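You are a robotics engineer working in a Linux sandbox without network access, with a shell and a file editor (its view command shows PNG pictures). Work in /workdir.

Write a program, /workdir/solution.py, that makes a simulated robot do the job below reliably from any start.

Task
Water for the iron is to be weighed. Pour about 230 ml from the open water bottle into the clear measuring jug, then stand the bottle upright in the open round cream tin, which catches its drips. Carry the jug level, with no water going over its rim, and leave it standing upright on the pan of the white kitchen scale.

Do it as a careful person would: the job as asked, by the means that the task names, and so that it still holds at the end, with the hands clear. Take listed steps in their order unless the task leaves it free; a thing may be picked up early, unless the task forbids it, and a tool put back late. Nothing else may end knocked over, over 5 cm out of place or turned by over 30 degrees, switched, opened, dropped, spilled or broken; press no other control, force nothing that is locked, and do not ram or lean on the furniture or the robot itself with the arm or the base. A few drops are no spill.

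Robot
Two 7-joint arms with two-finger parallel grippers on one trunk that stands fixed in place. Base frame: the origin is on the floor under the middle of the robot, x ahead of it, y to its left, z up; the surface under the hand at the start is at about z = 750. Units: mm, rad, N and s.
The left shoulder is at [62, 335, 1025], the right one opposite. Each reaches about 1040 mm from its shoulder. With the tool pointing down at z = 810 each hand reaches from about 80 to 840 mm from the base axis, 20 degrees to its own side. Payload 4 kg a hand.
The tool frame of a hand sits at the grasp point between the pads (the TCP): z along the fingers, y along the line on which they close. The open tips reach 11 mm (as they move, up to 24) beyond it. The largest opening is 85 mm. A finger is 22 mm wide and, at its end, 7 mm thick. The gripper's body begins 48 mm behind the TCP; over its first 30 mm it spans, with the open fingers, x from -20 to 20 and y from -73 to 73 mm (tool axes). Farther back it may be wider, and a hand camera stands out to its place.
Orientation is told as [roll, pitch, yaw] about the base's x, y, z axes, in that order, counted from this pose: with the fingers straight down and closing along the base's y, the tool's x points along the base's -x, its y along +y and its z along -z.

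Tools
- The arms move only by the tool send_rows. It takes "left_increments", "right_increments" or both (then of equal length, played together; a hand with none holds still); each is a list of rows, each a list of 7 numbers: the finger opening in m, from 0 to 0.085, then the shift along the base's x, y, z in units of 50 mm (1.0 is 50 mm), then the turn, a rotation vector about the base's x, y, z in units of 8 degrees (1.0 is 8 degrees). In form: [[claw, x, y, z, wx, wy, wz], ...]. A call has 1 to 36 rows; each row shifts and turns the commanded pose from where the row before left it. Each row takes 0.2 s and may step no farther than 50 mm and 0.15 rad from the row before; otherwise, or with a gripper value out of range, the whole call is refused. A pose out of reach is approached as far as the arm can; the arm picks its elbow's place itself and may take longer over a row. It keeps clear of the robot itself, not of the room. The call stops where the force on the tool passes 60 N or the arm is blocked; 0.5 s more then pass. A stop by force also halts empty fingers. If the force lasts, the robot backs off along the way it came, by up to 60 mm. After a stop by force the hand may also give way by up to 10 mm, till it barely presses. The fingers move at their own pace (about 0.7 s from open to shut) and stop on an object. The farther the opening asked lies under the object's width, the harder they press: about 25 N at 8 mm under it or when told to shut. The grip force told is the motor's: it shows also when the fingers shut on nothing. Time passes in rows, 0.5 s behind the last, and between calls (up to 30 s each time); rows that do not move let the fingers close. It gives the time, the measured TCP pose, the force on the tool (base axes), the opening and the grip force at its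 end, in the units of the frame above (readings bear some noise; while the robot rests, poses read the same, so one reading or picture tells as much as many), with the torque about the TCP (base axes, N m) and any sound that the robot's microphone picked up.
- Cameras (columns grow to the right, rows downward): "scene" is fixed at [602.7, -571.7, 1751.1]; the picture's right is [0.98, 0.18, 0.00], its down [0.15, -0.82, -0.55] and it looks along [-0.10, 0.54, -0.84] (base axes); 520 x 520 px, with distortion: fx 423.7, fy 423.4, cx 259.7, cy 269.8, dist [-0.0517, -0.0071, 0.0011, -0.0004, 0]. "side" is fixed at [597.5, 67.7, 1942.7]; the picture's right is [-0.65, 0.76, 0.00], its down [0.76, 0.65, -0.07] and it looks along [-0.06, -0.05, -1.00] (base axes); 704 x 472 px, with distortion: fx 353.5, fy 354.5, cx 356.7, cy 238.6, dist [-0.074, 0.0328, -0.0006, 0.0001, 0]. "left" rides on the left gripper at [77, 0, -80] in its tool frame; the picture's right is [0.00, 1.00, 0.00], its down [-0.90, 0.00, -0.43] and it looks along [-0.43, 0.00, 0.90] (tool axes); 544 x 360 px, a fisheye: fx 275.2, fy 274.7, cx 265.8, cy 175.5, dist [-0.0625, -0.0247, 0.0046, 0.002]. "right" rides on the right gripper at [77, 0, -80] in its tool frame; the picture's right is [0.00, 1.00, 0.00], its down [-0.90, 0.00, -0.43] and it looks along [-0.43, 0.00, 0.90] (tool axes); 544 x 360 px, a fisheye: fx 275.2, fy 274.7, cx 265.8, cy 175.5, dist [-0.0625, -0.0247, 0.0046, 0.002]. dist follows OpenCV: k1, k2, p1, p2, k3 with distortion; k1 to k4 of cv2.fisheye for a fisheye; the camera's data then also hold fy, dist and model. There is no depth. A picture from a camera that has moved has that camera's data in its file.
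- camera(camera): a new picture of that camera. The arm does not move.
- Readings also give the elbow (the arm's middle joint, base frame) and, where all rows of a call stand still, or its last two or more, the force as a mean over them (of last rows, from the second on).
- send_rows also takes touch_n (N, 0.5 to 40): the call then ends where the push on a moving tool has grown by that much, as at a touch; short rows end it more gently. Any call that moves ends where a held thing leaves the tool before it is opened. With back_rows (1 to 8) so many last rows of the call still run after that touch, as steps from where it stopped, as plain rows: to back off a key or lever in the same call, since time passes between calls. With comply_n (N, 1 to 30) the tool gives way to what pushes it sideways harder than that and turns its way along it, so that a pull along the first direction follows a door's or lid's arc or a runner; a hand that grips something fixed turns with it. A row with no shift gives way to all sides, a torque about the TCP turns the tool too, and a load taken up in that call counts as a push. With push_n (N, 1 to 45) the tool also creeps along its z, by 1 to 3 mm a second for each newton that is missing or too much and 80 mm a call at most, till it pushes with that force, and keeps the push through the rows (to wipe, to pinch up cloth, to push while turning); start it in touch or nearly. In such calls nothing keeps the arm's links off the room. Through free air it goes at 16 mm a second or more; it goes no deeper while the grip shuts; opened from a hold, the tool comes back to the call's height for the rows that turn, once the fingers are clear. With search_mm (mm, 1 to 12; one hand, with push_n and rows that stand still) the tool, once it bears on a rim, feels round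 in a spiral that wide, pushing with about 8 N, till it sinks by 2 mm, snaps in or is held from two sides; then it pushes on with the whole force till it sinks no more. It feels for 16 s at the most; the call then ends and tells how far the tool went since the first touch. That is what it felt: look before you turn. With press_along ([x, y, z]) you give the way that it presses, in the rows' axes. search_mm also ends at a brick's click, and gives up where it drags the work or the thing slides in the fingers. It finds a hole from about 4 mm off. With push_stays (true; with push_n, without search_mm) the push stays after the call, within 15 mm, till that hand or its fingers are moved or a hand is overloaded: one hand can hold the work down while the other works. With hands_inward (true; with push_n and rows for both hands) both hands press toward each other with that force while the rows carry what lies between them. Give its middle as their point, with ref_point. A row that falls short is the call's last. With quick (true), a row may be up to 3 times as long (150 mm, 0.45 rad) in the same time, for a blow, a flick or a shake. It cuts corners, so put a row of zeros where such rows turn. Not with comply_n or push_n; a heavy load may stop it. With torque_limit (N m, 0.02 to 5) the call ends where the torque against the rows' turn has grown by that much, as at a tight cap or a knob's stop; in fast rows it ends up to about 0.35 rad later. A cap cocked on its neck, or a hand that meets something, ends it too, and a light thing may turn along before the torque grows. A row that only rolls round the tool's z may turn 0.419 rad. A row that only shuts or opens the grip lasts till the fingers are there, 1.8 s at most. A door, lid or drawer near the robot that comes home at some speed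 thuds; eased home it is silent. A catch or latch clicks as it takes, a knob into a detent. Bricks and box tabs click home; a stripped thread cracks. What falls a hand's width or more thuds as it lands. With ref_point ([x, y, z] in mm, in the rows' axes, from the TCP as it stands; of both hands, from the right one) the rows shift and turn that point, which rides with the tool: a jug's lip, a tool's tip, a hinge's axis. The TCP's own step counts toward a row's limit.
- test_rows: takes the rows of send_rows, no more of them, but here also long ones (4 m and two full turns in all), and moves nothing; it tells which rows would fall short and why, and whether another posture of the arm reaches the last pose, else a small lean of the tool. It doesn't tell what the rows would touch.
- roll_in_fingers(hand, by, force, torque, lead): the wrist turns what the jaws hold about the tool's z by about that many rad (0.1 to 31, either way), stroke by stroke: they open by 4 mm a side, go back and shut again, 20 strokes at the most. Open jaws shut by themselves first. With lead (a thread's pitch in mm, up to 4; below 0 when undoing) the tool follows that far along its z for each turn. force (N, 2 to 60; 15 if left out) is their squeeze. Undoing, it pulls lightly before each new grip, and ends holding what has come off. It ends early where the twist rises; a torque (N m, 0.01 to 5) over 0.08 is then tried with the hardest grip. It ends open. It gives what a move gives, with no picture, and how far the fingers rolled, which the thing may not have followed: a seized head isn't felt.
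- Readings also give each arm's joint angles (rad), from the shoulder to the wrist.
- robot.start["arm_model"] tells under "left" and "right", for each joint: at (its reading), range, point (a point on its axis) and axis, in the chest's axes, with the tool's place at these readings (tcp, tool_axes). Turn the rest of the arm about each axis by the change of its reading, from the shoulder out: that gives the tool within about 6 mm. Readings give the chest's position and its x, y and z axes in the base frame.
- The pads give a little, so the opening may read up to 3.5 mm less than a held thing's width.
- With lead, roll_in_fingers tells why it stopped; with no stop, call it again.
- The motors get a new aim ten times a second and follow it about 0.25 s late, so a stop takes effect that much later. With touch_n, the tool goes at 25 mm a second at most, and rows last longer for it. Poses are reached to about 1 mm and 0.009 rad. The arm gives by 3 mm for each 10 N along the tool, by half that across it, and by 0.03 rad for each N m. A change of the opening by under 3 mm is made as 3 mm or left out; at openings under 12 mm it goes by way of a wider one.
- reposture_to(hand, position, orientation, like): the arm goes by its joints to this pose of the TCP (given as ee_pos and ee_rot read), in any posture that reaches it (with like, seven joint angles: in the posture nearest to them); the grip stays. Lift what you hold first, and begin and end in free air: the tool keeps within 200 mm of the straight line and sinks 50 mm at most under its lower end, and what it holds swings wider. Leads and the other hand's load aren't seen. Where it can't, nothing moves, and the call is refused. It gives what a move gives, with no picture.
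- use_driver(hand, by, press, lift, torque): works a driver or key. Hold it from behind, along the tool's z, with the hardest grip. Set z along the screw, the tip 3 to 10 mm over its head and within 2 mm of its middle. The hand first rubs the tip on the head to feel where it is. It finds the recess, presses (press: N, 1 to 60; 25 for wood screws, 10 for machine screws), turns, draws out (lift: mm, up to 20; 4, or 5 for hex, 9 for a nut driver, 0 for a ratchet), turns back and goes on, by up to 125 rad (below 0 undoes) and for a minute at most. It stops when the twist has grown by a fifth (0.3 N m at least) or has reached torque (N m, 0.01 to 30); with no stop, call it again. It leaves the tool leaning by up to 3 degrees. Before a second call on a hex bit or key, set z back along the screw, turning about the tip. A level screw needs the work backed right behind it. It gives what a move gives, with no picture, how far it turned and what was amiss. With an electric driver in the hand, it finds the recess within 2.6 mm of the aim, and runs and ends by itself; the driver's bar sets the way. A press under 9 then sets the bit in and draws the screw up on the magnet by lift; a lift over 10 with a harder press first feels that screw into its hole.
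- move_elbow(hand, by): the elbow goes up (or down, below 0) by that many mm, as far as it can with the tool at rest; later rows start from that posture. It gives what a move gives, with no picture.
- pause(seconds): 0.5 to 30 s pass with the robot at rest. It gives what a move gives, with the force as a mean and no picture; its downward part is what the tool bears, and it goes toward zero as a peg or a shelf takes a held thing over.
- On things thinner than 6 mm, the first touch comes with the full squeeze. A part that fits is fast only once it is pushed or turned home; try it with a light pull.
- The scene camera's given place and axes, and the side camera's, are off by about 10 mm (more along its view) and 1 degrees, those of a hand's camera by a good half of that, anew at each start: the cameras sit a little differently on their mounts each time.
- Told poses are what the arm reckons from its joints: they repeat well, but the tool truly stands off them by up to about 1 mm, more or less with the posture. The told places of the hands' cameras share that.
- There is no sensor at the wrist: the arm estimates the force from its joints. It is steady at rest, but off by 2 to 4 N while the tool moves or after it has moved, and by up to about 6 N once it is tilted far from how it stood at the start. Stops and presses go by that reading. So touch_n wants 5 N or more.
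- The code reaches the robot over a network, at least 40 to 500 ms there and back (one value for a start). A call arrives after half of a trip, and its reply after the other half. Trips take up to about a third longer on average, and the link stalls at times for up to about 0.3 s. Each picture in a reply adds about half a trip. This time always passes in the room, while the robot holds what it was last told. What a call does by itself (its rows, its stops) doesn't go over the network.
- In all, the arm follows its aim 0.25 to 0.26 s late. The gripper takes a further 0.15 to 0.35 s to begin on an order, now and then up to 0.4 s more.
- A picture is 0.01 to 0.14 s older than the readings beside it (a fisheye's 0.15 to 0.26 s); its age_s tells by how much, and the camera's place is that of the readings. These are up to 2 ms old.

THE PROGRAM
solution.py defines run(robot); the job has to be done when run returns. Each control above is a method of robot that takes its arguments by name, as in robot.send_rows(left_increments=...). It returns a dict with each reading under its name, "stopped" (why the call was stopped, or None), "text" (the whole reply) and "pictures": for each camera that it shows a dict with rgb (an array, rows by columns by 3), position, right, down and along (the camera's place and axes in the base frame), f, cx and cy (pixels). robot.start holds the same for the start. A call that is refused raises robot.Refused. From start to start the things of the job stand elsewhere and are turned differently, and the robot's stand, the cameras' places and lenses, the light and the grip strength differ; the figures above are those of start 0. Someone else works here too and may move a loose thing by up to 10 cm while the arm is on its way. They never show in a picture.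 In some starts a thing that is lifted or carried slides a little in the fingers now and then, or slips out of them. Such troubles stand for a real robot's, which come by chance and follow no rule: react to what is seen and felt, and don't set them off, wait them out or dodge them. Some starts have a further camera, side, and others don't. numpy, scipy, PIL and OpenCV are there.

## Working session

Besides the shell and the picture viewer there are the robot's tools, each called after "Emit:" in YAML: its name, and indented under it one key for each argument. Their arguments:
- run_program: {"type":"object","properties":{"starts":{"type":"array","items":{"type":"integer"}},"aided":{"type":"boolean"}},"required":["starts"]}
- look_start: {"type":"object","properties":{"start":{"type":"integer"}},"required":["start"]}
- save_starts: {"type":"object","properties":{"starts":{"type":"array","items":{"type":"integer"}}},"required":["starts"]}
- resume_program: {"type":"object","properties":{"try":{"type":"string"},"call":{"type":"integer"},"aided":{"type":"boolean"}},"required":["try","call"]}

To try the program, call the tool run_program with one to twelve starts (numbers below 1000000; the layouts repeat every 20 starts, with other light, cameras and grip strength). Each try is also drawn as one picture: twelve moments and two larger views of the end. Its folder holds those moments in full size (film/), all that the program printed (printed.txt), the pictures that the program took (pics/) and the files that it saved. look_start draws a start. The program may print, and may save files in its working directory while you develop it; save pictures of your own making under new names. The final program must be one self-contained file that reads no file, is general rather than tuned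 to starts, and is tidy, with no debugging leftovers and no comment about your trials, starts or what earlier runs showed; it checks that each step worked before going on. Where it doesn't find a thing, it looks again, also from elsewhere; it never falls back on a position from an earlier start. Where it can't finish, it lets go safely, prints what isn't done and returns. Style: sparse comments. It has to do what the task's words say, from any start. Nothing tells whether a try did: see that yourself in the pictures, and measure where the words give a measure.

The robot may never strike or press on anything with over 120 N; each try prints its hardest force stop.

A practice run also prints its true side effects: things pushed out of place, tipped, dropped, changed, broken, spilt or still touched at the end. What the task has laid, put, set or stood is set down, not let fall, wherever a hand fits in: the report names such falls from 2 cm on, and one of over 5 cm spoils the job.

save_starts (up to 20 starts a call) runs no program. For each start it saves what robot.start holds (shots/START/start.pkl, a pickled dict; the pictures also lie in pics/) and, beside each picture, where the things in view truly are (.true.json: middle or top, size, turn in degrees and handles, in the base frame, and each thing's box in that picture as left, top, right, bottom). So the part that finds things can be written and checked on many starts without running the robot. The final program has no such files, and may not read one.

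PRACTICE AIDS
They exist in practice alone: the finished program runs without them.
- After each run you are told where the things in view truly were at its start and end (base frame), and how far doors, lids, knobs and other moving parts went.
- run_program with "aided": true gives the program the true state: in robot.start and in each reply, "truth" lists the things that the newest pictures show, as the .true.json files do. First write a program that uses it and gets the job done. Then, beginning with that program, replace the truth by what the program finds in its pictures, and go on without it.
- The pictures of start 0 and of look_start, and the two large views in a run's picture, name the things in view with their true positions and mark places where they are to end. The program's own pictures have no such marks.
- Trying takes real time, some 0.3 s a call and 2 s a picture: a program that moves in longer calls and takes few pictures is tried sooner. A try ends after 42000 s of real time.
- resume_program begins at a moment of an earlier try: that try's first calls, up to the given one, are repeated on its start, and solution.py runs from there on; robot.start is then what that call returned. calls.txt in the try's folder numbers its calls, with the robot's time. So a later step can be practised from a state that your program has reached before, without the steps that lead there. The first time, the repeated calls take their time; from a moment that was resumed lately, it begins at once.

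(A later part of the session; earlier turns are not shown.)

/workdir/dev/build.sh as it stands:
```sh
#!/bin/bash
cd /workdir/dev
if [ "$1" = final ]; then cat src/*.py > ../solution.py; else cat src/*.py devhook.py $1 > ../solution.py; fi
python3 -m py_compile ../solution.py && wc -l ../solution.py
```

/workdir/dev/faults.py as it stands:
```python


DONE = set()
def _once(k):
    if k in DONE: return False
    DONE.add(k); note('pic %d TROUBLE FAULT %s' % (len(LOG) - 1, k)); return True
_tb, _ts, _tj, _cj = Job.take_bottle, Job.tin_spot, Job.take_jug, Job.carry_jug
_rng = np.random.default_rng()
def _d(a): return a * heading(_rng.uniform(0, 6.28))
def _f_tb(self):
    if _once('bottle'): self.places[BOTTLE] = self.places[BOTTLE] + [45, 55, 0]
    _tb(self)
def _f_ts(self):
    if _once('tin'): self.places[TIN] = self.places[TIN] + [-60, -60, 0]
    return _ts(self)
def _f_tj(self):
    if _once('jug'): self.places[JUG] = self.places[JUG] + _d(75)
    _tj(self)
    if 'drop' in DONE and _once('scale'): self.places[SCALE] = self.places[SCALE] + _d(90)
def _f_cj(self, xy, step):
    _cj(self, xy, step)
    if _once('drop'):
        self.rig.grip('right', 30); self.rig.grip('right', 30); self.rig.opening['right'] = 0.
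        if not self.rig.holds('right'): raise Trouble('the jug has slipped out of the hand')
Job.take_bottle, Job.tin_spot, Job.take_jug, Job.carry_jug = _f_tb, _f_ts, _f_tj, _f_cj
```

```bash
cd /workdir/dev; python3 rep.py 015 | sed -E 's/\(([.0-9]+),[.0-9]+\)/(\1)/g' | cut -c1-1300; grep -n 'FAULT drop' ../runs/015_start13/moves.txt; sed -n '/FAULT jug/,$p' ../runs/015_start13/moves.txt | sed -E 's/ q\[.*el\[[^]]*\]//; s/head pan.*//' | cut -c1-150
```

```text
015_start13 6 TROUBLE FAULT bottle 7b:72/.96 7 TROUBLE the bottle is not where it was 9b2:72/.54 10b:0/.92 11b:2/1.05 14j:1/.82 80.2°42(.65) 83.2°90(1.32) 85.9°148(1.03) 89.2°212(1.32) 89.2°223(1.36) 89.2°229(1.20) 89.2°231(1.18) 30t:2/1.10 31 TROUBLE FAULT tin 33t:82/.95 33 TROUBLE the tin is not where it was 35t2:82/.93 36t:1/.80 39t:1/1.18 41t2:3/1.14 41b2:2/.87 42s:1/1.48 42 TROUBLE FAULT jug 43j:78/.81 43 TROUBLE the jug is not where it was 45j2:76/.81 46s:2/1.51 47j:3/.92 48j:3/.70 48 TROUBLE FAULT drop 48 TROUBLE the jug has slipped out of the hand 50j2:9/.72 51s:1/1.49 52j:2/.83 53j:1/.63 53 TROUBLE FAULT scale 54s:85/.88 55s:1/1.07 56j:84/.71 56 TROUBLE the jug is not where it was 58j2:84/.77 59s:1/1.14 60j:1/.73 61j:4/.54 62s:1/1.17 63j:2/.74 63s:0/1.32 | grip 14-17 elbow 890
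015_start19 6 TROUBLE FAULT bottle 7b:68/.67 7 TROUBLE the bottle is not where it was 9b2:64/.50 10b:5/.70 11b:2/.83 14j:4/.91 80.3°-1(.54) 83.1°99(1.26) 86.0°146(.87) 89.1°214(1.27) 89.1°225(1.19) 89.1°227(1.21) 89.1°228(1.23) 30t:5/1.21 31 TROUBLE FAULT tin 32 SLIDE [-10.2 -0.2 -4.2] 33t:84/1.02 33 TROUBLE the tin is not where it was 35t2:83/.85 36t:5/.87 39t:4/1.12 41t2:2/.85 41b2:7/.61 42s:3/1.42 42 TROUBLE FAULT jug 43j:74/1.25 43 TROUBLE the jug is not where it was 45j2:75/.92 46s:2/1.62 47j:1/1.02 48j:1/1.02 48 TROUBLE FAULT drop 48 TROUBLE the jug has slipped out of the hand 50j2:6/.87 51s:2/1.52 52j:1/.95 53j:1/1.02 53 TROUBLE FAULT scale 54s:X/.02 54 TROUBLE the scale is not where it was 56s2:90/.84 57s:5/1.09 58j:1/.97 58s:2/1.39 | grip 17-19 elbow 888
88:      # pic 48 TROUBLE FAULT drop
      # pic 42 TROUBLE FAULT jug
176.8 go<take_jug right p[437, 44, 1022] F[0.4, -0.1, -0.8] w85.3/0.2  
      # pic 43 spot jug n1 [-59.9  50.4] q0.81
      # pic 43 TROUBLE the jug is not where it was
179.2 go<watch right p[530, -39, 1115] F[0.1, -0.4, -1.4] w85.3/0.1  
181.5 go<watch right p[450, -30, 1115] F[0.6, 1.2, -2.1] w85.3/0.1  
      # pic 45 spot jug n2 [-56.8  50.2] q0.81
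184.2 go<watch right p[306, -261, 1117] F[0.1, 1.6, -1.2] w85.3/0.1  
      # pic 46 spot scale n1 [-0.8 -1.4] q1.51
187.9 go<take_jug right p[380, 95, 1021] F[-0.1, 0.4, -0.7] w85.3/0.0  
      # pic 47 spot jug n1 [-1.2 -2.5] q0.92
190.7 take_jug<weigh right p[384, 95, 941] F[0.2, -1.2, 0.5] w85.3/0.2  
      # pic 48 spot jug n1 [-1.1  3.1] q0.70
192.8 take_jug<weigh right p[388, 100, 870] F[0.0, -0.9, 0.0] w85.3/0.0  
195.4 grip<take_jug right p[388, 100, 870] F[-0.1, -0.7, -0.6] w4.8/40.1  
197.8 carry_jug<weigh right p[388, 100, 913] F[1.1, 0.2, -4.6] w4.8/40.0  
      # pic 48 TROUBLE FAULT drop
199.7 grip<weigh right p[388, 100, 913] F[0.1, 1.4, 0.4] w29.9/0.1  
201.1 grip<weigh right p[388, 100, 913] F[0.2, 1.3, 0.3] w29.9/0.1  
      # pic 48 TROUBLE the jug has slipped out of the hand
203.1 grip<release right p[388, 100, 913] F[0.1, 1.3, 0.5] w85.3/0.1  
205.4 shift<back_off right p[380, 98, 1033] F[-0.1, 0.5, -2.2] w85.3/0.1  
207.7 go<watch right p[471, 12, 1115] F[0.3, 0.2, 0.2] w85.3/0.1  
209.9 go<watch right p[390, 22, 1116] F[1.7, 0.2, -0.4] w85.3/0.0  
      # pic 50 spot jug n2 [-8.6 -0.2] q0.72
213.4 go<watch right p[308, -264, 1116] F[0.2, 0.8, 0.2] w85.3/0.1  
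      # pic 51 spot scale n1 [0.6 0.5] q1.49
216.5 go<take_jug right p[368, 97, 1021] F[-0.4, -1.0, -0.5] w85.3/0.1  
      # pic 52 spot jug n1 [-1.5 -0.4] q0.83
218.5 take_jug<weigh right p[373, 97, 941] F[-0.2, 1.0, 1.5] w85.3/0.0  
      # pic 53 spot jug n1 [ 0.4 -1. ] q0.63
220.7 take_jug<weigh right p[378, 98, 871] F[0.5, 0.0, 0.3] w85.3/0.0  
223.0 grip<take_jug right p[378, 98, 872] F[0.5, -0.2, 0.1] w3.7/38.6  
      # pic 53 TROUBLE FAULT scale
225.4 carry_jug<weigh right p[378, 98, 914] F[-0.1, -0.5, -6.0] w3.7/38.5  
231.8 carry_jug<weigh right p[244, -225, 917] F[-0.5, 5.4, 8.5] w5.1/39.8  
      # pic 54 spot scale n1 [77.9 34.2] q0.88
234.2 carry_jug<weigh right p[319, -196, 918] F[-6.7, -2.2, 20.3] w5.1/40.0  
      # pic 55 spot scale n1 [-0.5  0.7] q1.07
235.6 lower<weigh right p[321, -196, 922] F[-0.3, 0.1, 5.1] w4.4/38.5 stopped in row 2 (right hand): the force on the tool changed by as much as was a
236.6 lower<weigh right p[319, -195, 921] F[-0.2, -0.6, 9.7] w4.8/39.2  
239.6 grip<release right p[319, -196, 923] F[0.6, 0.3, -1.3] w85.3/0.0  
242.4 shift<back_off right p[298, -201, 1085] F[-0.1, 0.1, -1.7] w85.3/0.0  
      # pic 56 spot jug n1 [-33.9  77.4] q0.71
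      # pic 56 TROUBLE the jug is not where it was
244.8 go<watch right p[401, -283, 1116] F[-0.3, 0.6, 0.1] w85.3/0.1  
247.8 go<watch right p[322, -273, 1115] F[0.5, 1.6, -0.4] w85.3/0.0  
      # pic 58 spot jug n2 [-33.5  77.1] q0.77
249.2 go<watch right p[304, -271, 1115] F[0.2, -0.3, -0.4] w85.3/0.0  
      # pic 59 spot scale n1 [ 0.5 -1.3] q1.14
252.3 go<take_jug right p[276, -122, 1040] F[-0.9, 0.1, 0.5] w85.3/0.0  
      # pic 60 spot jug n1 [-1.1 -1. ] q0.73
255.1 take_jug<weigh right p[279, -120, 959] F[-0.5, 0.1, 0.4] w85.3/0.1  
      # pic 61 spot jug n1 [0.7 4.2] q0.54
257.2 take_jug<weigh right p[286, -115, 889] F[0.6, 0.0, 0.7] w85.3/0.1  
259.6 grip<take_jug right p[286, -115, 889] F[1.4, -0.9, 0.8] w4.8/39.9  
261.4 carry_jug<weigh right p[286, -115, 913] F[-1.3, 1.0, -5.1] w4.8/40.1  
263.3 carry_jug<weigh right p[322, -194, 913] F[-0.1, 1.0, -4.2] w4.8/40.0  
      # pic 62 spot scale n1 [0.1 0.6] q1.17
266.4 lower<weigh right p[322, -194, 889] F[-1.1, 0.8, -0.9] w4.8/39.8 stopped in row 11 (right hand): the force on the tool changed by as much as was
267.4 lower<weigh right p[321, -194, 889] F[-0.2, 0.7, 3.1] w4.8/40.0  
270.0 grip<release right p[321, -194, 889] F[-1.6, 0.6, -0.2] w85.3/0.0  
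272.8 shift<back_off right p[307, -198, 1057] F[0.2, -0.2, -1.0] w85.3/0.1  
      # pic 63 spot jug n1 [-1.6  0. ] q0.74
      # pic 63 spot scale n1 [-0.2  0.2] q1.32
274.2 shift<weigh right p[308, -198, 1117] F[-0.7, 0.6, -1.7] w85.3/0.1  
277.1 go right p[184, -180, 944] F[-0.4, -0.6, 1.6] w85.3/0.2  
```

View /workdir/v/d.png

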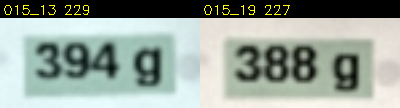

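```bash
cd /workdir/dev; cat build.sh; wc -l src/*; cat src/10_geo.py src/20_view.py
```

```text
#!/bin/bash
cd /workdir/dev
if [ "$1" = final ]; then cat src/*.py > ../solution.py; else cat src/*.py devhook.py $1 > ../solution.py; fi
python3 -m py_compile ../solution.py && wc -l ../solution.py
  141 src/10_geo.py
  182 src/20_view.py
  228 src/30_things.py
   90 src/40_gauge.py
  113 src/50_rig.py
  149 src/55_room.py
  399 src/60_job.py
 1302 total
"""Pour 230 ml from the bottle into the jug, stand the bottle in the tin, put the jug on the scale.

The left hand handles the bottle. The right hand watches the water level, then carries the jug.
Lengths are in mm, in the base frame.
"""
import copy

import cv2
import numpy as np
from scipy.optimize import least_squares
from scipy.spatial.transform import Rotation

TARGET_ML = 230.0
TABLE = 750.0
UP = np.array([0.0, 0.0, 1.0])
POINT_DOWN = np.diag([-1.0, 1.0, -1.0])
CAMERA_IN_TOOL = np.array([77.0, 0.0, -80.0])
OPEN, WRIST = 85.0, 310.0
rad = np.radians
norm = np.linalg.norm


class Trouble(Exception):
    """A step did not work. `lost` is the thing that has to be found anew, if any."""

    def __init__(self, words, lost=None):
        super().__init__(words)
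        self.lost = lost


# Geometry

def rot(v):
    return cv2.Rodrigues(np.asarray(v, float))[0]


def rotvec(R):
    return Rotation.from_matrix(R).as_rotvec()


def heading(a):
    return np.stack([np.cos(a), np.sin(a), np.zeros_like(a, dtype=float)], -1)


def bearing(v):
    return float(np.arctan2(v[1], v[0]))


def wrap(a):
    return (a + np.pi) % (2 * np.pi) - np.pi


def at(xy, z):
    return np.array([xy[0], xy[1], z], float)


def downward(yaw, lean=0.0):
    """Fingers down, then leant toward `yaw`; the camera looks toward `yaw`."""
    return rot(UP * yaw) @ rot([0, -lean, 0]) @ POINT_DOWN


def sideways(yaw, dip):
    """Fingers toward `yaw` and `dip` under the level, with the camera on top."""
    return downward(yaw + np.pi, dip - np.pi / 2)


def viewpoint(target, yaw, tilt, distance):
    """The tool pose whose camera sees `target` clear of the fingers, `tilt` off the vertical."""
    R = downward(yaw, tilt - rad(17))
    sight = heading(yaw) * np.sin(tilt) - UP * np.cos(tilt)
    return np.asarray(target, float) - distance * sight - R @ CAMERA_IN_TOOL, R


def between(a, b, step, turn, ease=False):
    """Poses from a (left out) to b, at most `step` mm and `turn` rad apart."""
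    shift, spin = b[0] - a[0], rotvec(b[1] @ a[1].T)
    n = max(1, int(np.ceil(max(norm(shift) / step, norm(spin) / turn) * (1.6 if ease else 1))))
    u = np.arange(1, n + 1) / n
    if ease:
        u = (1 - np.cos(np.pi * u)) / 2
    return [(a[0] + shift * k, rot(spin * k) @ a[1]) for k in u]


class Arm:
    """Kinematics of one arm, used to choose postures that leave room in every joint."""

    def __init__(self, start, hand):
        model = start['arm_model'][hand]
        chest, axes = np.array(start['chest position']), np.array(start['chest axes'])
        self.rest = np.array(model['at'])
        self.low, self.high = np.array(model['range']).T
        self.points = np.array(model['point']) @ axes + chest
        self.axes = np.array(model['axis']) @ axes
        self.tcp = np.array(model['tcp']) @ axes + chest
        self.tool = (np.array(model['tool_axes']) @ axes).T

    def forward(self, q):
        R, t, points, axes = np.eye(3), np.zeros(3), [], []
        for point, axis, angle in zip(self.points, self.axes, q - self.rest):
            points.append(R @ point + t)
            axes.append(R @ axis)
            turn = rot(axis * angle)
            t, R = t + R @ (point - turn @ point), R @ turn
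        return R @ self.tcp + t, R @ self.tool, np.array(points), np.array(axes)

    def solve(self, pose, q, steps=40):
        """Joint angles for a pose, starting from q; None if they aren't found."""
        middle, half = (self.low + self.high) / 2, (self.high - self.low) / 2
        for i in range(steps):
            p, R, points, axes = self.forward(q)
            error = np.r_[(pose[0] - p) / 300, rotvec(pose[1] @ R.T)]
            settling = i < steps / 2
            if not settling and norm(error) < 3e-3:
                return q
            J = np.vstack([np.cross(axes, p - points).T / 300, axes.T])
            inverse = J.T @ np.linalg.inv(J @ J.T + 1e-3 * np.eye(6))
            dq = inverse @ error
            if settling:
                dq -= 0.15 * (np.eye(7) - inverse @ J) @ ((q - middle) / half) ** 5
            q = np.clip(q + dq * min(1, 0.3 / max(np.abs(dq).max(), 1e-9)), self.low + 0.05, self.high - 0.05)
        return None

    def stretch(self, pose):
        """How far the wrist is from the shoulder."""
        return norm(pose[0] - WRIST * pose[1][:, 2] - self.points[1])

    def room(self, q):
        return float(np.minimum(q - self.low, self.high - q).min())

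    def posture(self, pose, now):
        """A roomy posture for a pose, with the elbow up and the wrist not flipped."""
        swing = -bearing(pose[0] - WRIST * pose[1][:, 2] - self.points[1])
        found = []
        for twist in (-1.0, 0.0, 1.0):
            for roll in (-2.0, 0.0, 2.0):
                q = self.solve(pose, np.array([swing, 0.7, 0.0, 1.5, twist, 0.9, roll]))
                if q is not None and abs(q[4]) < 2.0:
                    elbow = self.forward(q)[2][3, 2]
                    found.append((min(self.room(q), 0.6) + elbow / 600 - 0.02 * np.abs(q - now).sum(), q))
        return max(found, key=lambda f: f[0])[1] if found else None


# Cameras

class View:
    """One picture with its camera. `mount` corrects the camera's told place (shift, turn)."""

    def __init__(self, picture, mount=None):
        self.rgb = np.ascontiguousarray(picture['rgb'])
        self.told_place = np.array(picture['position'], float)
        u, _, v = np.linalg.svd(np.array([picture['right'], picture['down'], picture['along']], float).T)
        self.told_axes = u @ v
        self.focal = np.array([picture['f'], picture.get('fy', picture['f'])], float)
        self.centre = np.array([picture['cx'], picture['cy']], float)
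        self.fisheye = picture.get('model') == 'fisheye'
        self.dist = np.r_[picture.get('dist', []), np.zeros(5)][:5]
        self.correct(np.zeros(6) if mount is None else mount)
        self.log = np.log(self.rgb.astype(np.float32) + 20)
        self.clear = self.unblocked()
        self.fields = {}

    def correct(self, mount):
        self.place = self.told_place + self.told_axes @ mount[:3]
        self.axes = self.told_axes @ rot(mount[3:])

    def lowered(self, by):
        """The same picture, in which what stands `by` over the table seems to stand on it."""
        view = copy.copy(self)
        view.place = self.place - UP * by
        return view

    def blur_for(self, places):
        """A blur that bridges the steps of a coarse search near these places."""
        distance = norm(self.place - at(places[len(places) // 2], TABLE + 140))
        return 1.8 if distance > 260 else 2.8 if distance > 170 else 4.5

    def unblocked(self):
        """The part of the picture that is neither the fisheye's border nor the open fingers."""
        if not self.fisheye:
            return np.ones(self.rgb.shape[:2], np.uint8)
        mask = np.zeros(self.rgb.shape[:2], np.uint8)
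        cv2.circle(mask, tuple(int(c) for c in self.centre), int(0.93 * self.focal[0]), 1, -1)
        half = np.array([[.3, .55], [.22, .4], [.25, .12], [.47, .12], [.72, .32], [2, .35], [2, 2]])
        outline = np.vstack([half, half[::-1] * [-1, 1]])
        cv2.fillPoly(mask, [np.int32(outline * self.focal + self.centre)], 0)
        mask[:2] = mask[-2:] = 0
        return mask

    def project(self, points):
        c, k = (points - self.place) @ self.axes, self.dist
        if self.fisheye:
            r = np.hypot(c[..., 0], c[..., 1]) + 1e-9
            t = np.minimum(np.arctan2(r, c[..., 2]), 1.5)
            s = t * t
            d = c[..., :2] * (t * (1 + s * (k[0] + s * (k[1] + s * (k[2] + s * k[3])))) / r)[..., None]
        else:
            x, y = (np.clip(c[..., i] / np.maximum(c[..., 2], 1e-3), -1.6, 1.6) for i in (0, 1))
            s = x * x + y * y
            g = 1 + s * (k[0] + s * (k[1] + s * k[4]))
            d = np.stack([x * g + 2 * k[2] * x * y + k[3] * (s + 2 * x * x),
                          y * g + 2 * k[3] * x * y + k[2] * (s + 2 * y * y)], -1)
        return d * self.focal + self.centre

    def sample(self, image, points):
        return pick(image, self.project(points))

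    def edges(self, blur):
        """Edge strength and direction (as a doubled angle), evened out for contrast."""
        if blur not in self.fields:
            if 'tensor' not in self.fields:
                smooth = cv2.GaussianBlur(self.log.mean(2), (0, 0), 0.7)
                gx, gy = (cv2.Scharr(smooth, cv2.CV_32F, i, 1 - i, scale=1 / 32) for i in (1, 0))
                energy = gx * gx + gy * gy
                noise = np.percentile(energy[self.clear > 0], 25)
                level = cv2.GaussianBlur(energy, (0, 0), 2.5) + 8 * noise + 0.002 ** 2
                self.fields['tensor'] = np.dstack([gx * gx - gy * gy, 2 * gx * gy]) / level[..., None]
            self.fields[blur] = cv2.GaussianBlur(self.fields['tensor'], (0, 0), blur) * self.clear[..., None]
        return self.fields[blur]

    def support(self, points, tangents, blur=0.8):
        """For each point of a model's curve, how well an edge of the picture runs along it."""
        uv = self.project(points)
        d = self.project(points + tangents) - uv
        du, dv = d[..., 0], d[..., 1]
        field = pick(self.edges(blur), uv)
        return (field[..., 0] * (dv * dv - du * du) - field[..., 1] * 2 * du * dv) / (du * du + dv * dv + 1e-9)


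def pick(image, uv):
    """The image's values at pixel places of any shape; zero outside it."""
    flat = uv.reshape(-1, 2).astype(np.float32)
    padded = np.zeros((-(-len(flat) // 512) * 512, 2), np.float32)
    padded[:len(flat)] = flat
    values = cv2.remap(image, padded.reshape(-1, 512, 2), None, cv2.INTER_LINEAR)
    return values.reshape(len(padded), -1)[:len(flat)].reshape(uv.shape[:-1] + image.shape[2:])


def grid(box, step, z):
    x, y = np.meshgrid(np.arange(box[0], box[1] + 1e-6, step), np.arange(box[2], box[3] + 1e-6, step))
    return np.stack([x, y, np.full(x.shape, float(z))], -1)


def table_matches(views, reach):
    """Patches of the table top that are seen in two views: (view, view, ray, ray)."""
    step, half = 2.0, 11
    plane = grid((200, 1100, -700, 400), step, TABLE + 3)
    margin = half + reach
    maps = []
    for view in views:
        sight = plane - view.place
        distance = norm(sight, axis=-1)
        valid = (view.sample(view.clear, plane) > 0) & (-sight[..., 2] > 0.4 * distance) & (distance < 750)
        valid = cv2.erode(np.uint8(valid), np.ones((2 * half + 3,) * 2, np.uint8))
        valid[:margin] = valid[-margin:] = 0
        valid[:, :margin] = valid[:, -margin:] = 0
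        maps.append((cv2.GaussianBlur(view.sample(view.log, plane), (0, 0), 1.0), valid))
    matches = []
    for a, (image, valid) in enumerate(maps):
        corner = cv2.cornerMinEigenVal(image.mean(2), 15) + cv2.cornerMinEigenVal(image[..., 0], 15)
        for y, x in np.argwhere((corner == cv2.dilate(corner, np.ones((13, 13)))) & (valid > 0) & (corner > 2e-5)):
            patch = image[y - half:y + half + 1, x - half:x + half + 1]
            for b, (other, other_valid) in enumerate(maps):
                if b == a or not other_valid[y, x]:
                    continue
                window = other[y - margin:y + margin + 1, x - margin:x + margin + 1]
                peak = sharp_peak(cv2.matchTemplate(window, patch, cv2.TM_CCOEFF_NORMED))
                if peak is not None:
                    twin = plane[y, x] + step * np.r_[peak - reach, 0]
                    matches.append((a, b, (plane[y, x] - views[a].place) @ views[a].axes,
                                    (twin - views[b].place) @ views[b].axes))
    return matches


def sharp_peak(score):
    i, j = np.unravel_index(score.argmax(), score.shape)
    if score[i, j] < 0.88 or not (0 < i < score.shape[0] - 1 and 0 < j < score.shape[1] - 1):
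        return None
    w = score[i - 1:i + 2, j - 1:j + 2].astype(float)
    cross = (w[0, 2] + w[2, 0] - w[2, 2] - w[0, 0]) / 4
    curve = np.array([[2 * w[1, 1] - w[1, 0] - w[1, 2], cross], [cross, 2 * w[1, 1] - w[0, 1] - w[2, 1]]])
    if np.linalg.eigvalsh(curve)[0] < 0.004:
        return None
    shift = np.linalg.solve(curve, [(w[1, 2] - w[1, 0]) / 2, (w[2, 1] - w[0, 1]) / 2])
    return np.array([j, i]) + shift if np.abs(shift).max() <= 1 else None


def calibrate(shots):
    """How the hand cameras sit on their mounts, from (hand, view) pairs that show the table."""
    views = [view for _, view in shots]
    spread = np.tile([5, 5, 5, .008, .008, .008], 2)

    def mounts(x):
        found = dict(zip(('left', 'right'), (x[:12] * spread).reshape(2, 6)))
        for hand, view in shots:
            view.correct(found[hand])
        return found

    def gaps(x):
        mounts(x)
        places, axes = np.array([v.place for v in views]), np.array([v.axes for v in views])
        hits, slopes = [], []
        for index, rays in ((first, first_rays), (second, second_rays)):
            d = np.einsum('nij,nj->ni', axes[index], rays)
            slopes.append(d[:, :2] / d[:, 2:])
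            hits.append(places[index, :2] + slopes[-1] * (TABLE + 3 + 2 * x[12] - places[index, 2:]))
        e, parallax = hits[0] - hits[1], slopes[0] - slopes[1]
        size = norm(parallax, axis=1) + 1e-6
        along = (e * parallax).sum(1) / size
        across = (e[:, 0] * parallax[:, 1] - e[:, 1] * parallax[:, 0]) / size
        return np.c_[along / np.hypot(0.8, 2.5 * size), across / 0.8]

    x = np.zeros(13)
    for reach, widths in ((14, (8, 4, 2)), (7, (1.5, 1.0))):
        matches = table_matches(views, reach)
        if len(matches) < 40:
            return None
        first, second, first_rays, second_rays = (np.array(column) for column in zip(*matches))
        for width in np.repeat(widths, 3):
            e = (gaps(x) / width) ** 2
            weight = 0.5 / (1 + np.c_[e.sum(1), e[:, 1] + np.minimum(0.1 * e[:, 0], 1)])
            x = least_squares(lambda v: np.r_[(gaps(v) * weight).ravel(), v], x, max_nfev=4).x
    return mounts(x) if (norm(gaps(x), axis=1) < 1.5).sum() >= 40 else None
```

```bash
cd /workdir/dev; cat src/50_rig.py src/55_room.py
```

```text
# Robot

class Rig:
    """The robot's calls in terms of poses (TCP place, tool axes), with its newest readings."""

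    def __init__(self, robot):
        self.robot = robot
        self.state = dict(robot.start)
        self.arms = {hand: Arm(robot.start, hand) for hand in ('left', 'right')}
        self.opening = {'left': OPEN, 'right': OPEN}
        self.mounts = {}

    def call(self, control, **arguments):
        reply = getattr(self.robot, control)(**arguments)
        self.state.update(reply)
        return reply

    def pose(self, hand):
        R = Rotation.from_euler('xyz', self.state[hand + '_ee_rot']).as_matrix() @ POINT_DOWN
        return np.array(self.state[hand + '_ee_pos'], float), R

    def width(self, hand):
        return self.state[hand + '_grip_width']

    def holds(self, hand):
        return self.width(hand) > 1.5 and self.state[hand + '_grip_force'] > 4

    def look(self, camera):
        return View(self.call('camera', camera=camera)['pictures'][camera], self.mounts.get(camera))

    def wait(self, seconds):
        self.call('pause', seconds=float(max(seconds, 0.5)))

    def rows(self, hand, poses):
        rows, (p, R) = [], self.pose(hand)
        for q, S in poses:
            row = np.r_[self.opening[hand] / 1000, (q - p) / 50, rotvec(S @ R.T) / rad(8)]
            rows.append([float(v) for v in row])
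            p, R = q, S
        return rows

    def is_at(self, hand, pose, mm=5.0):
        p, R = self.pose(hand)
        return norm(p - pose[0]) < mm and norm(rotvec(R @ pose[1].T)) < mm / 150

    def reaches(self, hand, poses):
        """Whether the arm can run through these poses from where it stands."""
        try:
            reply = self.robot.test_rows(**{hand + '_increments': self.rows(hand, poses)})
        except self.robot.Refused:
            return False
        return 'every row is in reach' in reply['text']

    def play(self, hand, poses, **options):
        """Run through the poses; returns why the arm stopped early, if it did."""
        rows = self.rows(hand, poses)
        for i in range(0, len(rows), 36):
            stopped = self.call('send_rows', **{hand + '_increments': rows[i:i + 36]}, **options)['stopped']
            if stopped:
                return stopped
        return None

    def through(self, hand, corners, step=40.0, turn=0.13, ease=False):
        legs = zip([self.pose(hand)] + corners, corners)
        self.follow(hand, [pose for a, b in legs for pose in between(a, b, step, turn, ease)])

    def follow(self, hand, poses):
        stopped = self.play(hand, poses)
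        if stopped or not self.is_at(hand, poses[-1], 8):
            raise Trouble(f'the {hand} hand stopped short ({stopped or "out of reach"})')

    def shift(self, hand, by, step=30.0, ease=False):
        p, R = self.pose(hand)
        self.through(hand, [(p + by, R)], step, ease=ease)

    def back_off(self, hand, distance):
        self.shift(hand, -distance * self.pose(hand)[1][:, 2], 25, True)

    def lower(self, hand, height):
        """Let a held thing down until it stands, which should be with the TCP at `height`."""
        for _ in range(8):
            p, R = self.pose(hand)
            levels = [*np.arange(p[2] - 5, height + 12, -5), *np.arange(min(p[2] - 2, height + 12), height - 7, -2)]
            stopped = self.play(hand, [(at(p, z), R) for z in levels], touch_n=5.5)
            reached = self.pose(hand)[0][2]
            if not stopped or reached < height + 3 or p[2] - reached < 3:
                break
        if stopped:
            self.play(hand, [(at(p, reached - 1), R), (at(p, reached - 2), R)])
        return reached - height

    def grip(self, hand, opening):
        self.opening[hand] = float(np.clip(opening, 0, OPEN))
        self.play(hand, [self.pose(hand)] * 4)

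    def reposture(self, hand, pose):
        q = self.arms[hand].posture(pose, np.array(self.state[hand + '_joint angles']))
        if q is None:
            return False
        angles = Rotation.from_matrix(pose[1] @ POINT_DOWN).as_euler('xyz')
        try:
            self.call('reposture_to', hand=hand, position=pose[0].tolist(), orientation=angles.tolist(),
                      like=q.tolist())
        except self.robot.Refused:
            return False
        return self.is_at(hand, pose)

    def travel(self, hand, pose):
        """Bring an empty hand to a pose; both ends have to be high over the table."""
        if self.reaches(hand, [pose]):
            self.play(hand, between(self.pose(hand), pose, 40, 0.13))
        return self.is_at(hand, pose) or self.reposture(hand, pose)


# Keeping clear of things

REST = {'left': (np.array([520.0, 380, 1150]), downward(rad(90), rad(-30))),
        'right': (np.array([430.0, -230, 1130]), downward(rad(130), rad(8)))}


def hand_balls(opening):
    """Balls [x, y, z, radius] in tool axes that enclose a hand, its camera and its wrist."""
    w = opening / 2
    half = [(0, w + 6, 8, 12), (0, w + 6, -10, 12), (0, w + 6, -28, 12), (0, w + 12, -48, 22), (0, w + 12, -70, 22),
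            (-45, 14, -100, 15), (-45, 14, -120, 15), (60, 20, -165, 28)]
    middle = [(85, 0, -92, 22), (0, 0, -110, 42)] + [(0, 0, z, 48) for z in (-160, -210, -260, -310)]
    return np.vstack([half, np.multiply(half, [1, -1, 1, 1]), middle])


def posed(balls, poses):
    return np.vstack([np.c_[p + balls[:, :3] @ R.T, balls[:, 3]] for p, R in poses])


def gap_between(balls, others):
    return (norm(balls[:, None, :3] - others[:, :3], axis=-1) - balls[:, 3:] - others[:, 3]).min()


class Room:
    """Where the things are, and moves that keep clear of them."""

    def __init__(self, rig):
        self.rig = rig
        self.places = {}
        self.floor = {JUG: 0.0, BOTTLE: 0.0, TIN: 0.0, SCALE: 0.0}
        self.held = {'left': None, 'right': None}
        self.load = {'left': np.empty((0, 4)), 'right': np.empty((0, 4))}

    def balls(self, hand, poses):
        return posed(np.vstack([hand_balls(self.rig.opening[hand]), self.load[hand]]), poses)

    def gap(self, hand, poses, ignore=(), other_hand=True):
        """The least distance of a hand and its load from everything else."""
        balls = self.balls(hand, poses)
        x, y, z, r = balls.T
        gaps = [z - r - TABLE - 12, np.hypot(np.maximum(x - 165, 0), np.maximum(z - 900, 0)) - r]
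        for thing, place in self.places.items():
            if thing not in ignore and thing not in self.held.values():
                for offset, radius, height in thing.posts:
                    centre = place + offset * heading(place[2])
                    aside = np.hypot(x - centre[0], y - centre[1]) - radius
                    above = z - TABLE - self.floor[thing] - height
                    gaps.append(np.hypot(np.maximum(aside, 0), np.maximum(above, 0)) - r)
        gap = np.min(gaps)
        if other_hand:
            other = 'left' if hand == 'right' else 'right'
            gap = min(gap, gap_between(balls, self.balls(other, [self.rig.pose(other)])))
        return gap

    def route(self, hand, goal):
        """The lowest clear way to a pose, as its corners; None if there is none."""
        start = self.rig.pose(hand)
        margin = min(25, self.gap(hand, [start]) - 1, self.gap(hand, [goal]) - 1)
        top = max(start[0][2], goal[0][2])
        ways = [[goal]] + [[(at(start[0], top + rise), start[1]), (at(goal[0], top + rise), goal[1]), goal]
                           for rise in range(0, 241, 30)]
        for corners in ways:
            poses = [pose for a, b in zip([start] + corners, corners) for pose in between(a, b, 12, 0.06)]
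            if self.gap(hand, poses) >= margin:
                return corners
        return None

    def can_go(self, hand, goal, onward=()):
        corners = self.route(hand, goal)
        return corners is not None and self.rig.reaches(hand, corners + list(onward))

    def choose(self, hand, options, way):
        """The first option whose way (goal, onward poses) the arm can take, if need be from a fresh posture."""
        for fresh in (False, True):
            if fresh and (self.held[hand] or not self.rest(hand)):
                break
            for option in options:
                if self.can_go(hand, *way(option)):
                    return option
        return None

    def go(self, hand, goal):
        corners = self.route(hand, goal)
        if corners is None:
            raise Trouble(f'the {hand} hand has no clear way')
        pace = (40, 0.13, False) if self.held[hand] is None else (24, 0.09, True)
        self.rig.through(hand, corners, *pace)

    def rest(self, hand):
        """Bring an empty hand high up on its own side, in a roomy posture."""
        p, R = self.rig.pose(hand)
        if p[2] < REST[hand][0][2]:
            self.rig.play(hand, between((p, R), (at(p, REST[hand][0][2]), R), 40, 0.13))
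        return self.rig.pose(hand)[0][2] > TABLE + 300 and self.rig.reposture(hand, REST[hand])

    # Looking

    def vantages(self, hand, thing):
        """Clear poses from which the hand's camera sees the thing, the nearest first."""
        p, R = self.rig.pose(hand)
        target = at(self.places[thing], TABLE + 80)
        far = np.clip((norm((target - self.rig.arms[hand].points[1])[:2]) - 600) / 300, 0, 1)
        tilt, distance = rad(30 + 20 * far), 400 + 140 * far
        poses = [viewpoint(target, yaw, side * tilt, distance) for yaw in rad(np.arange(0, 360, 15)) for side in (1, -1)]
        poses = [pose for pose in poses
                 if pose[0][0] > 260 and self.gap(hand, [pose]) > 50 and self.rig.arms[hand].stretch(pose) < 730]
        return sorted(poses, key=lambda pose: norm(pose[0] - p) + 250 * norm(rotvec(pose[1] @ R.T)))

    def watch(self, hand, thing, seen_from=()):
        """Go where the thing can be seen, away from the places it was seen from."""
        poses = [(p, R) for p, R in self.vantages(hand, thing)
                 if all(norm(p + R @ CAMERA_IN_TOOL - place) > 130 for place in seen_from)]
        pose = self.choose(hand, poses[:10], lambda pose: (pose,)) if poses else None
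        if pose is not None:
            self.go(hand, pose)
        return pose is not None

    def spot(self, thing, views, reach=140):
        """The thing's place in these views; its yaw is changed only where the views clearly ask for it."""
        views = [view.lowered(self.floor[thing]) for view in views]
        place = thing.find(views, self.places[thing], reach)
        if place is None:
            return None
        unturned = climb(lambda x: thing.score(views, x), at(place, self.places[thing][2]), [1, 1, 0])
        same, turned = thing.score(views, np.array([unturned, place]))
        return unturned if same > 0.8 * turned else place

    def confirm(self, thing, views, within=12):
        """Make sure that new views show the thing about where it was, and refine its place."""
        place = self.spot(thing, views)
        if place is None or norm((place - self.places[thing])[:2]) > within:
            raise Trouble(f'the {thing.name} is not where it was', thing)
        self.places[thing] = at(place, self.places[thing][2])

    def search(self, thing):
        """Find a thing anew, from several sides, with the hands that are free."""
        views = []
        for hand in ('left', 'right') if thing in (BOTTLE, TIN) else ('right', 'left'):
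            for _ in range(3):
                if self.held[hand] or not self.watch(hand, thing, [view.place for view in views]):
                    break
                views.append(self.rig.look(hand))
                place = self.spot(thing, views, 200) if len(views) > 1 else None
                if place is not None:
                    self.places[thing] = place
                    return
        raise Trouble(f'the {thing.name} is not to be found standing', thing)
```

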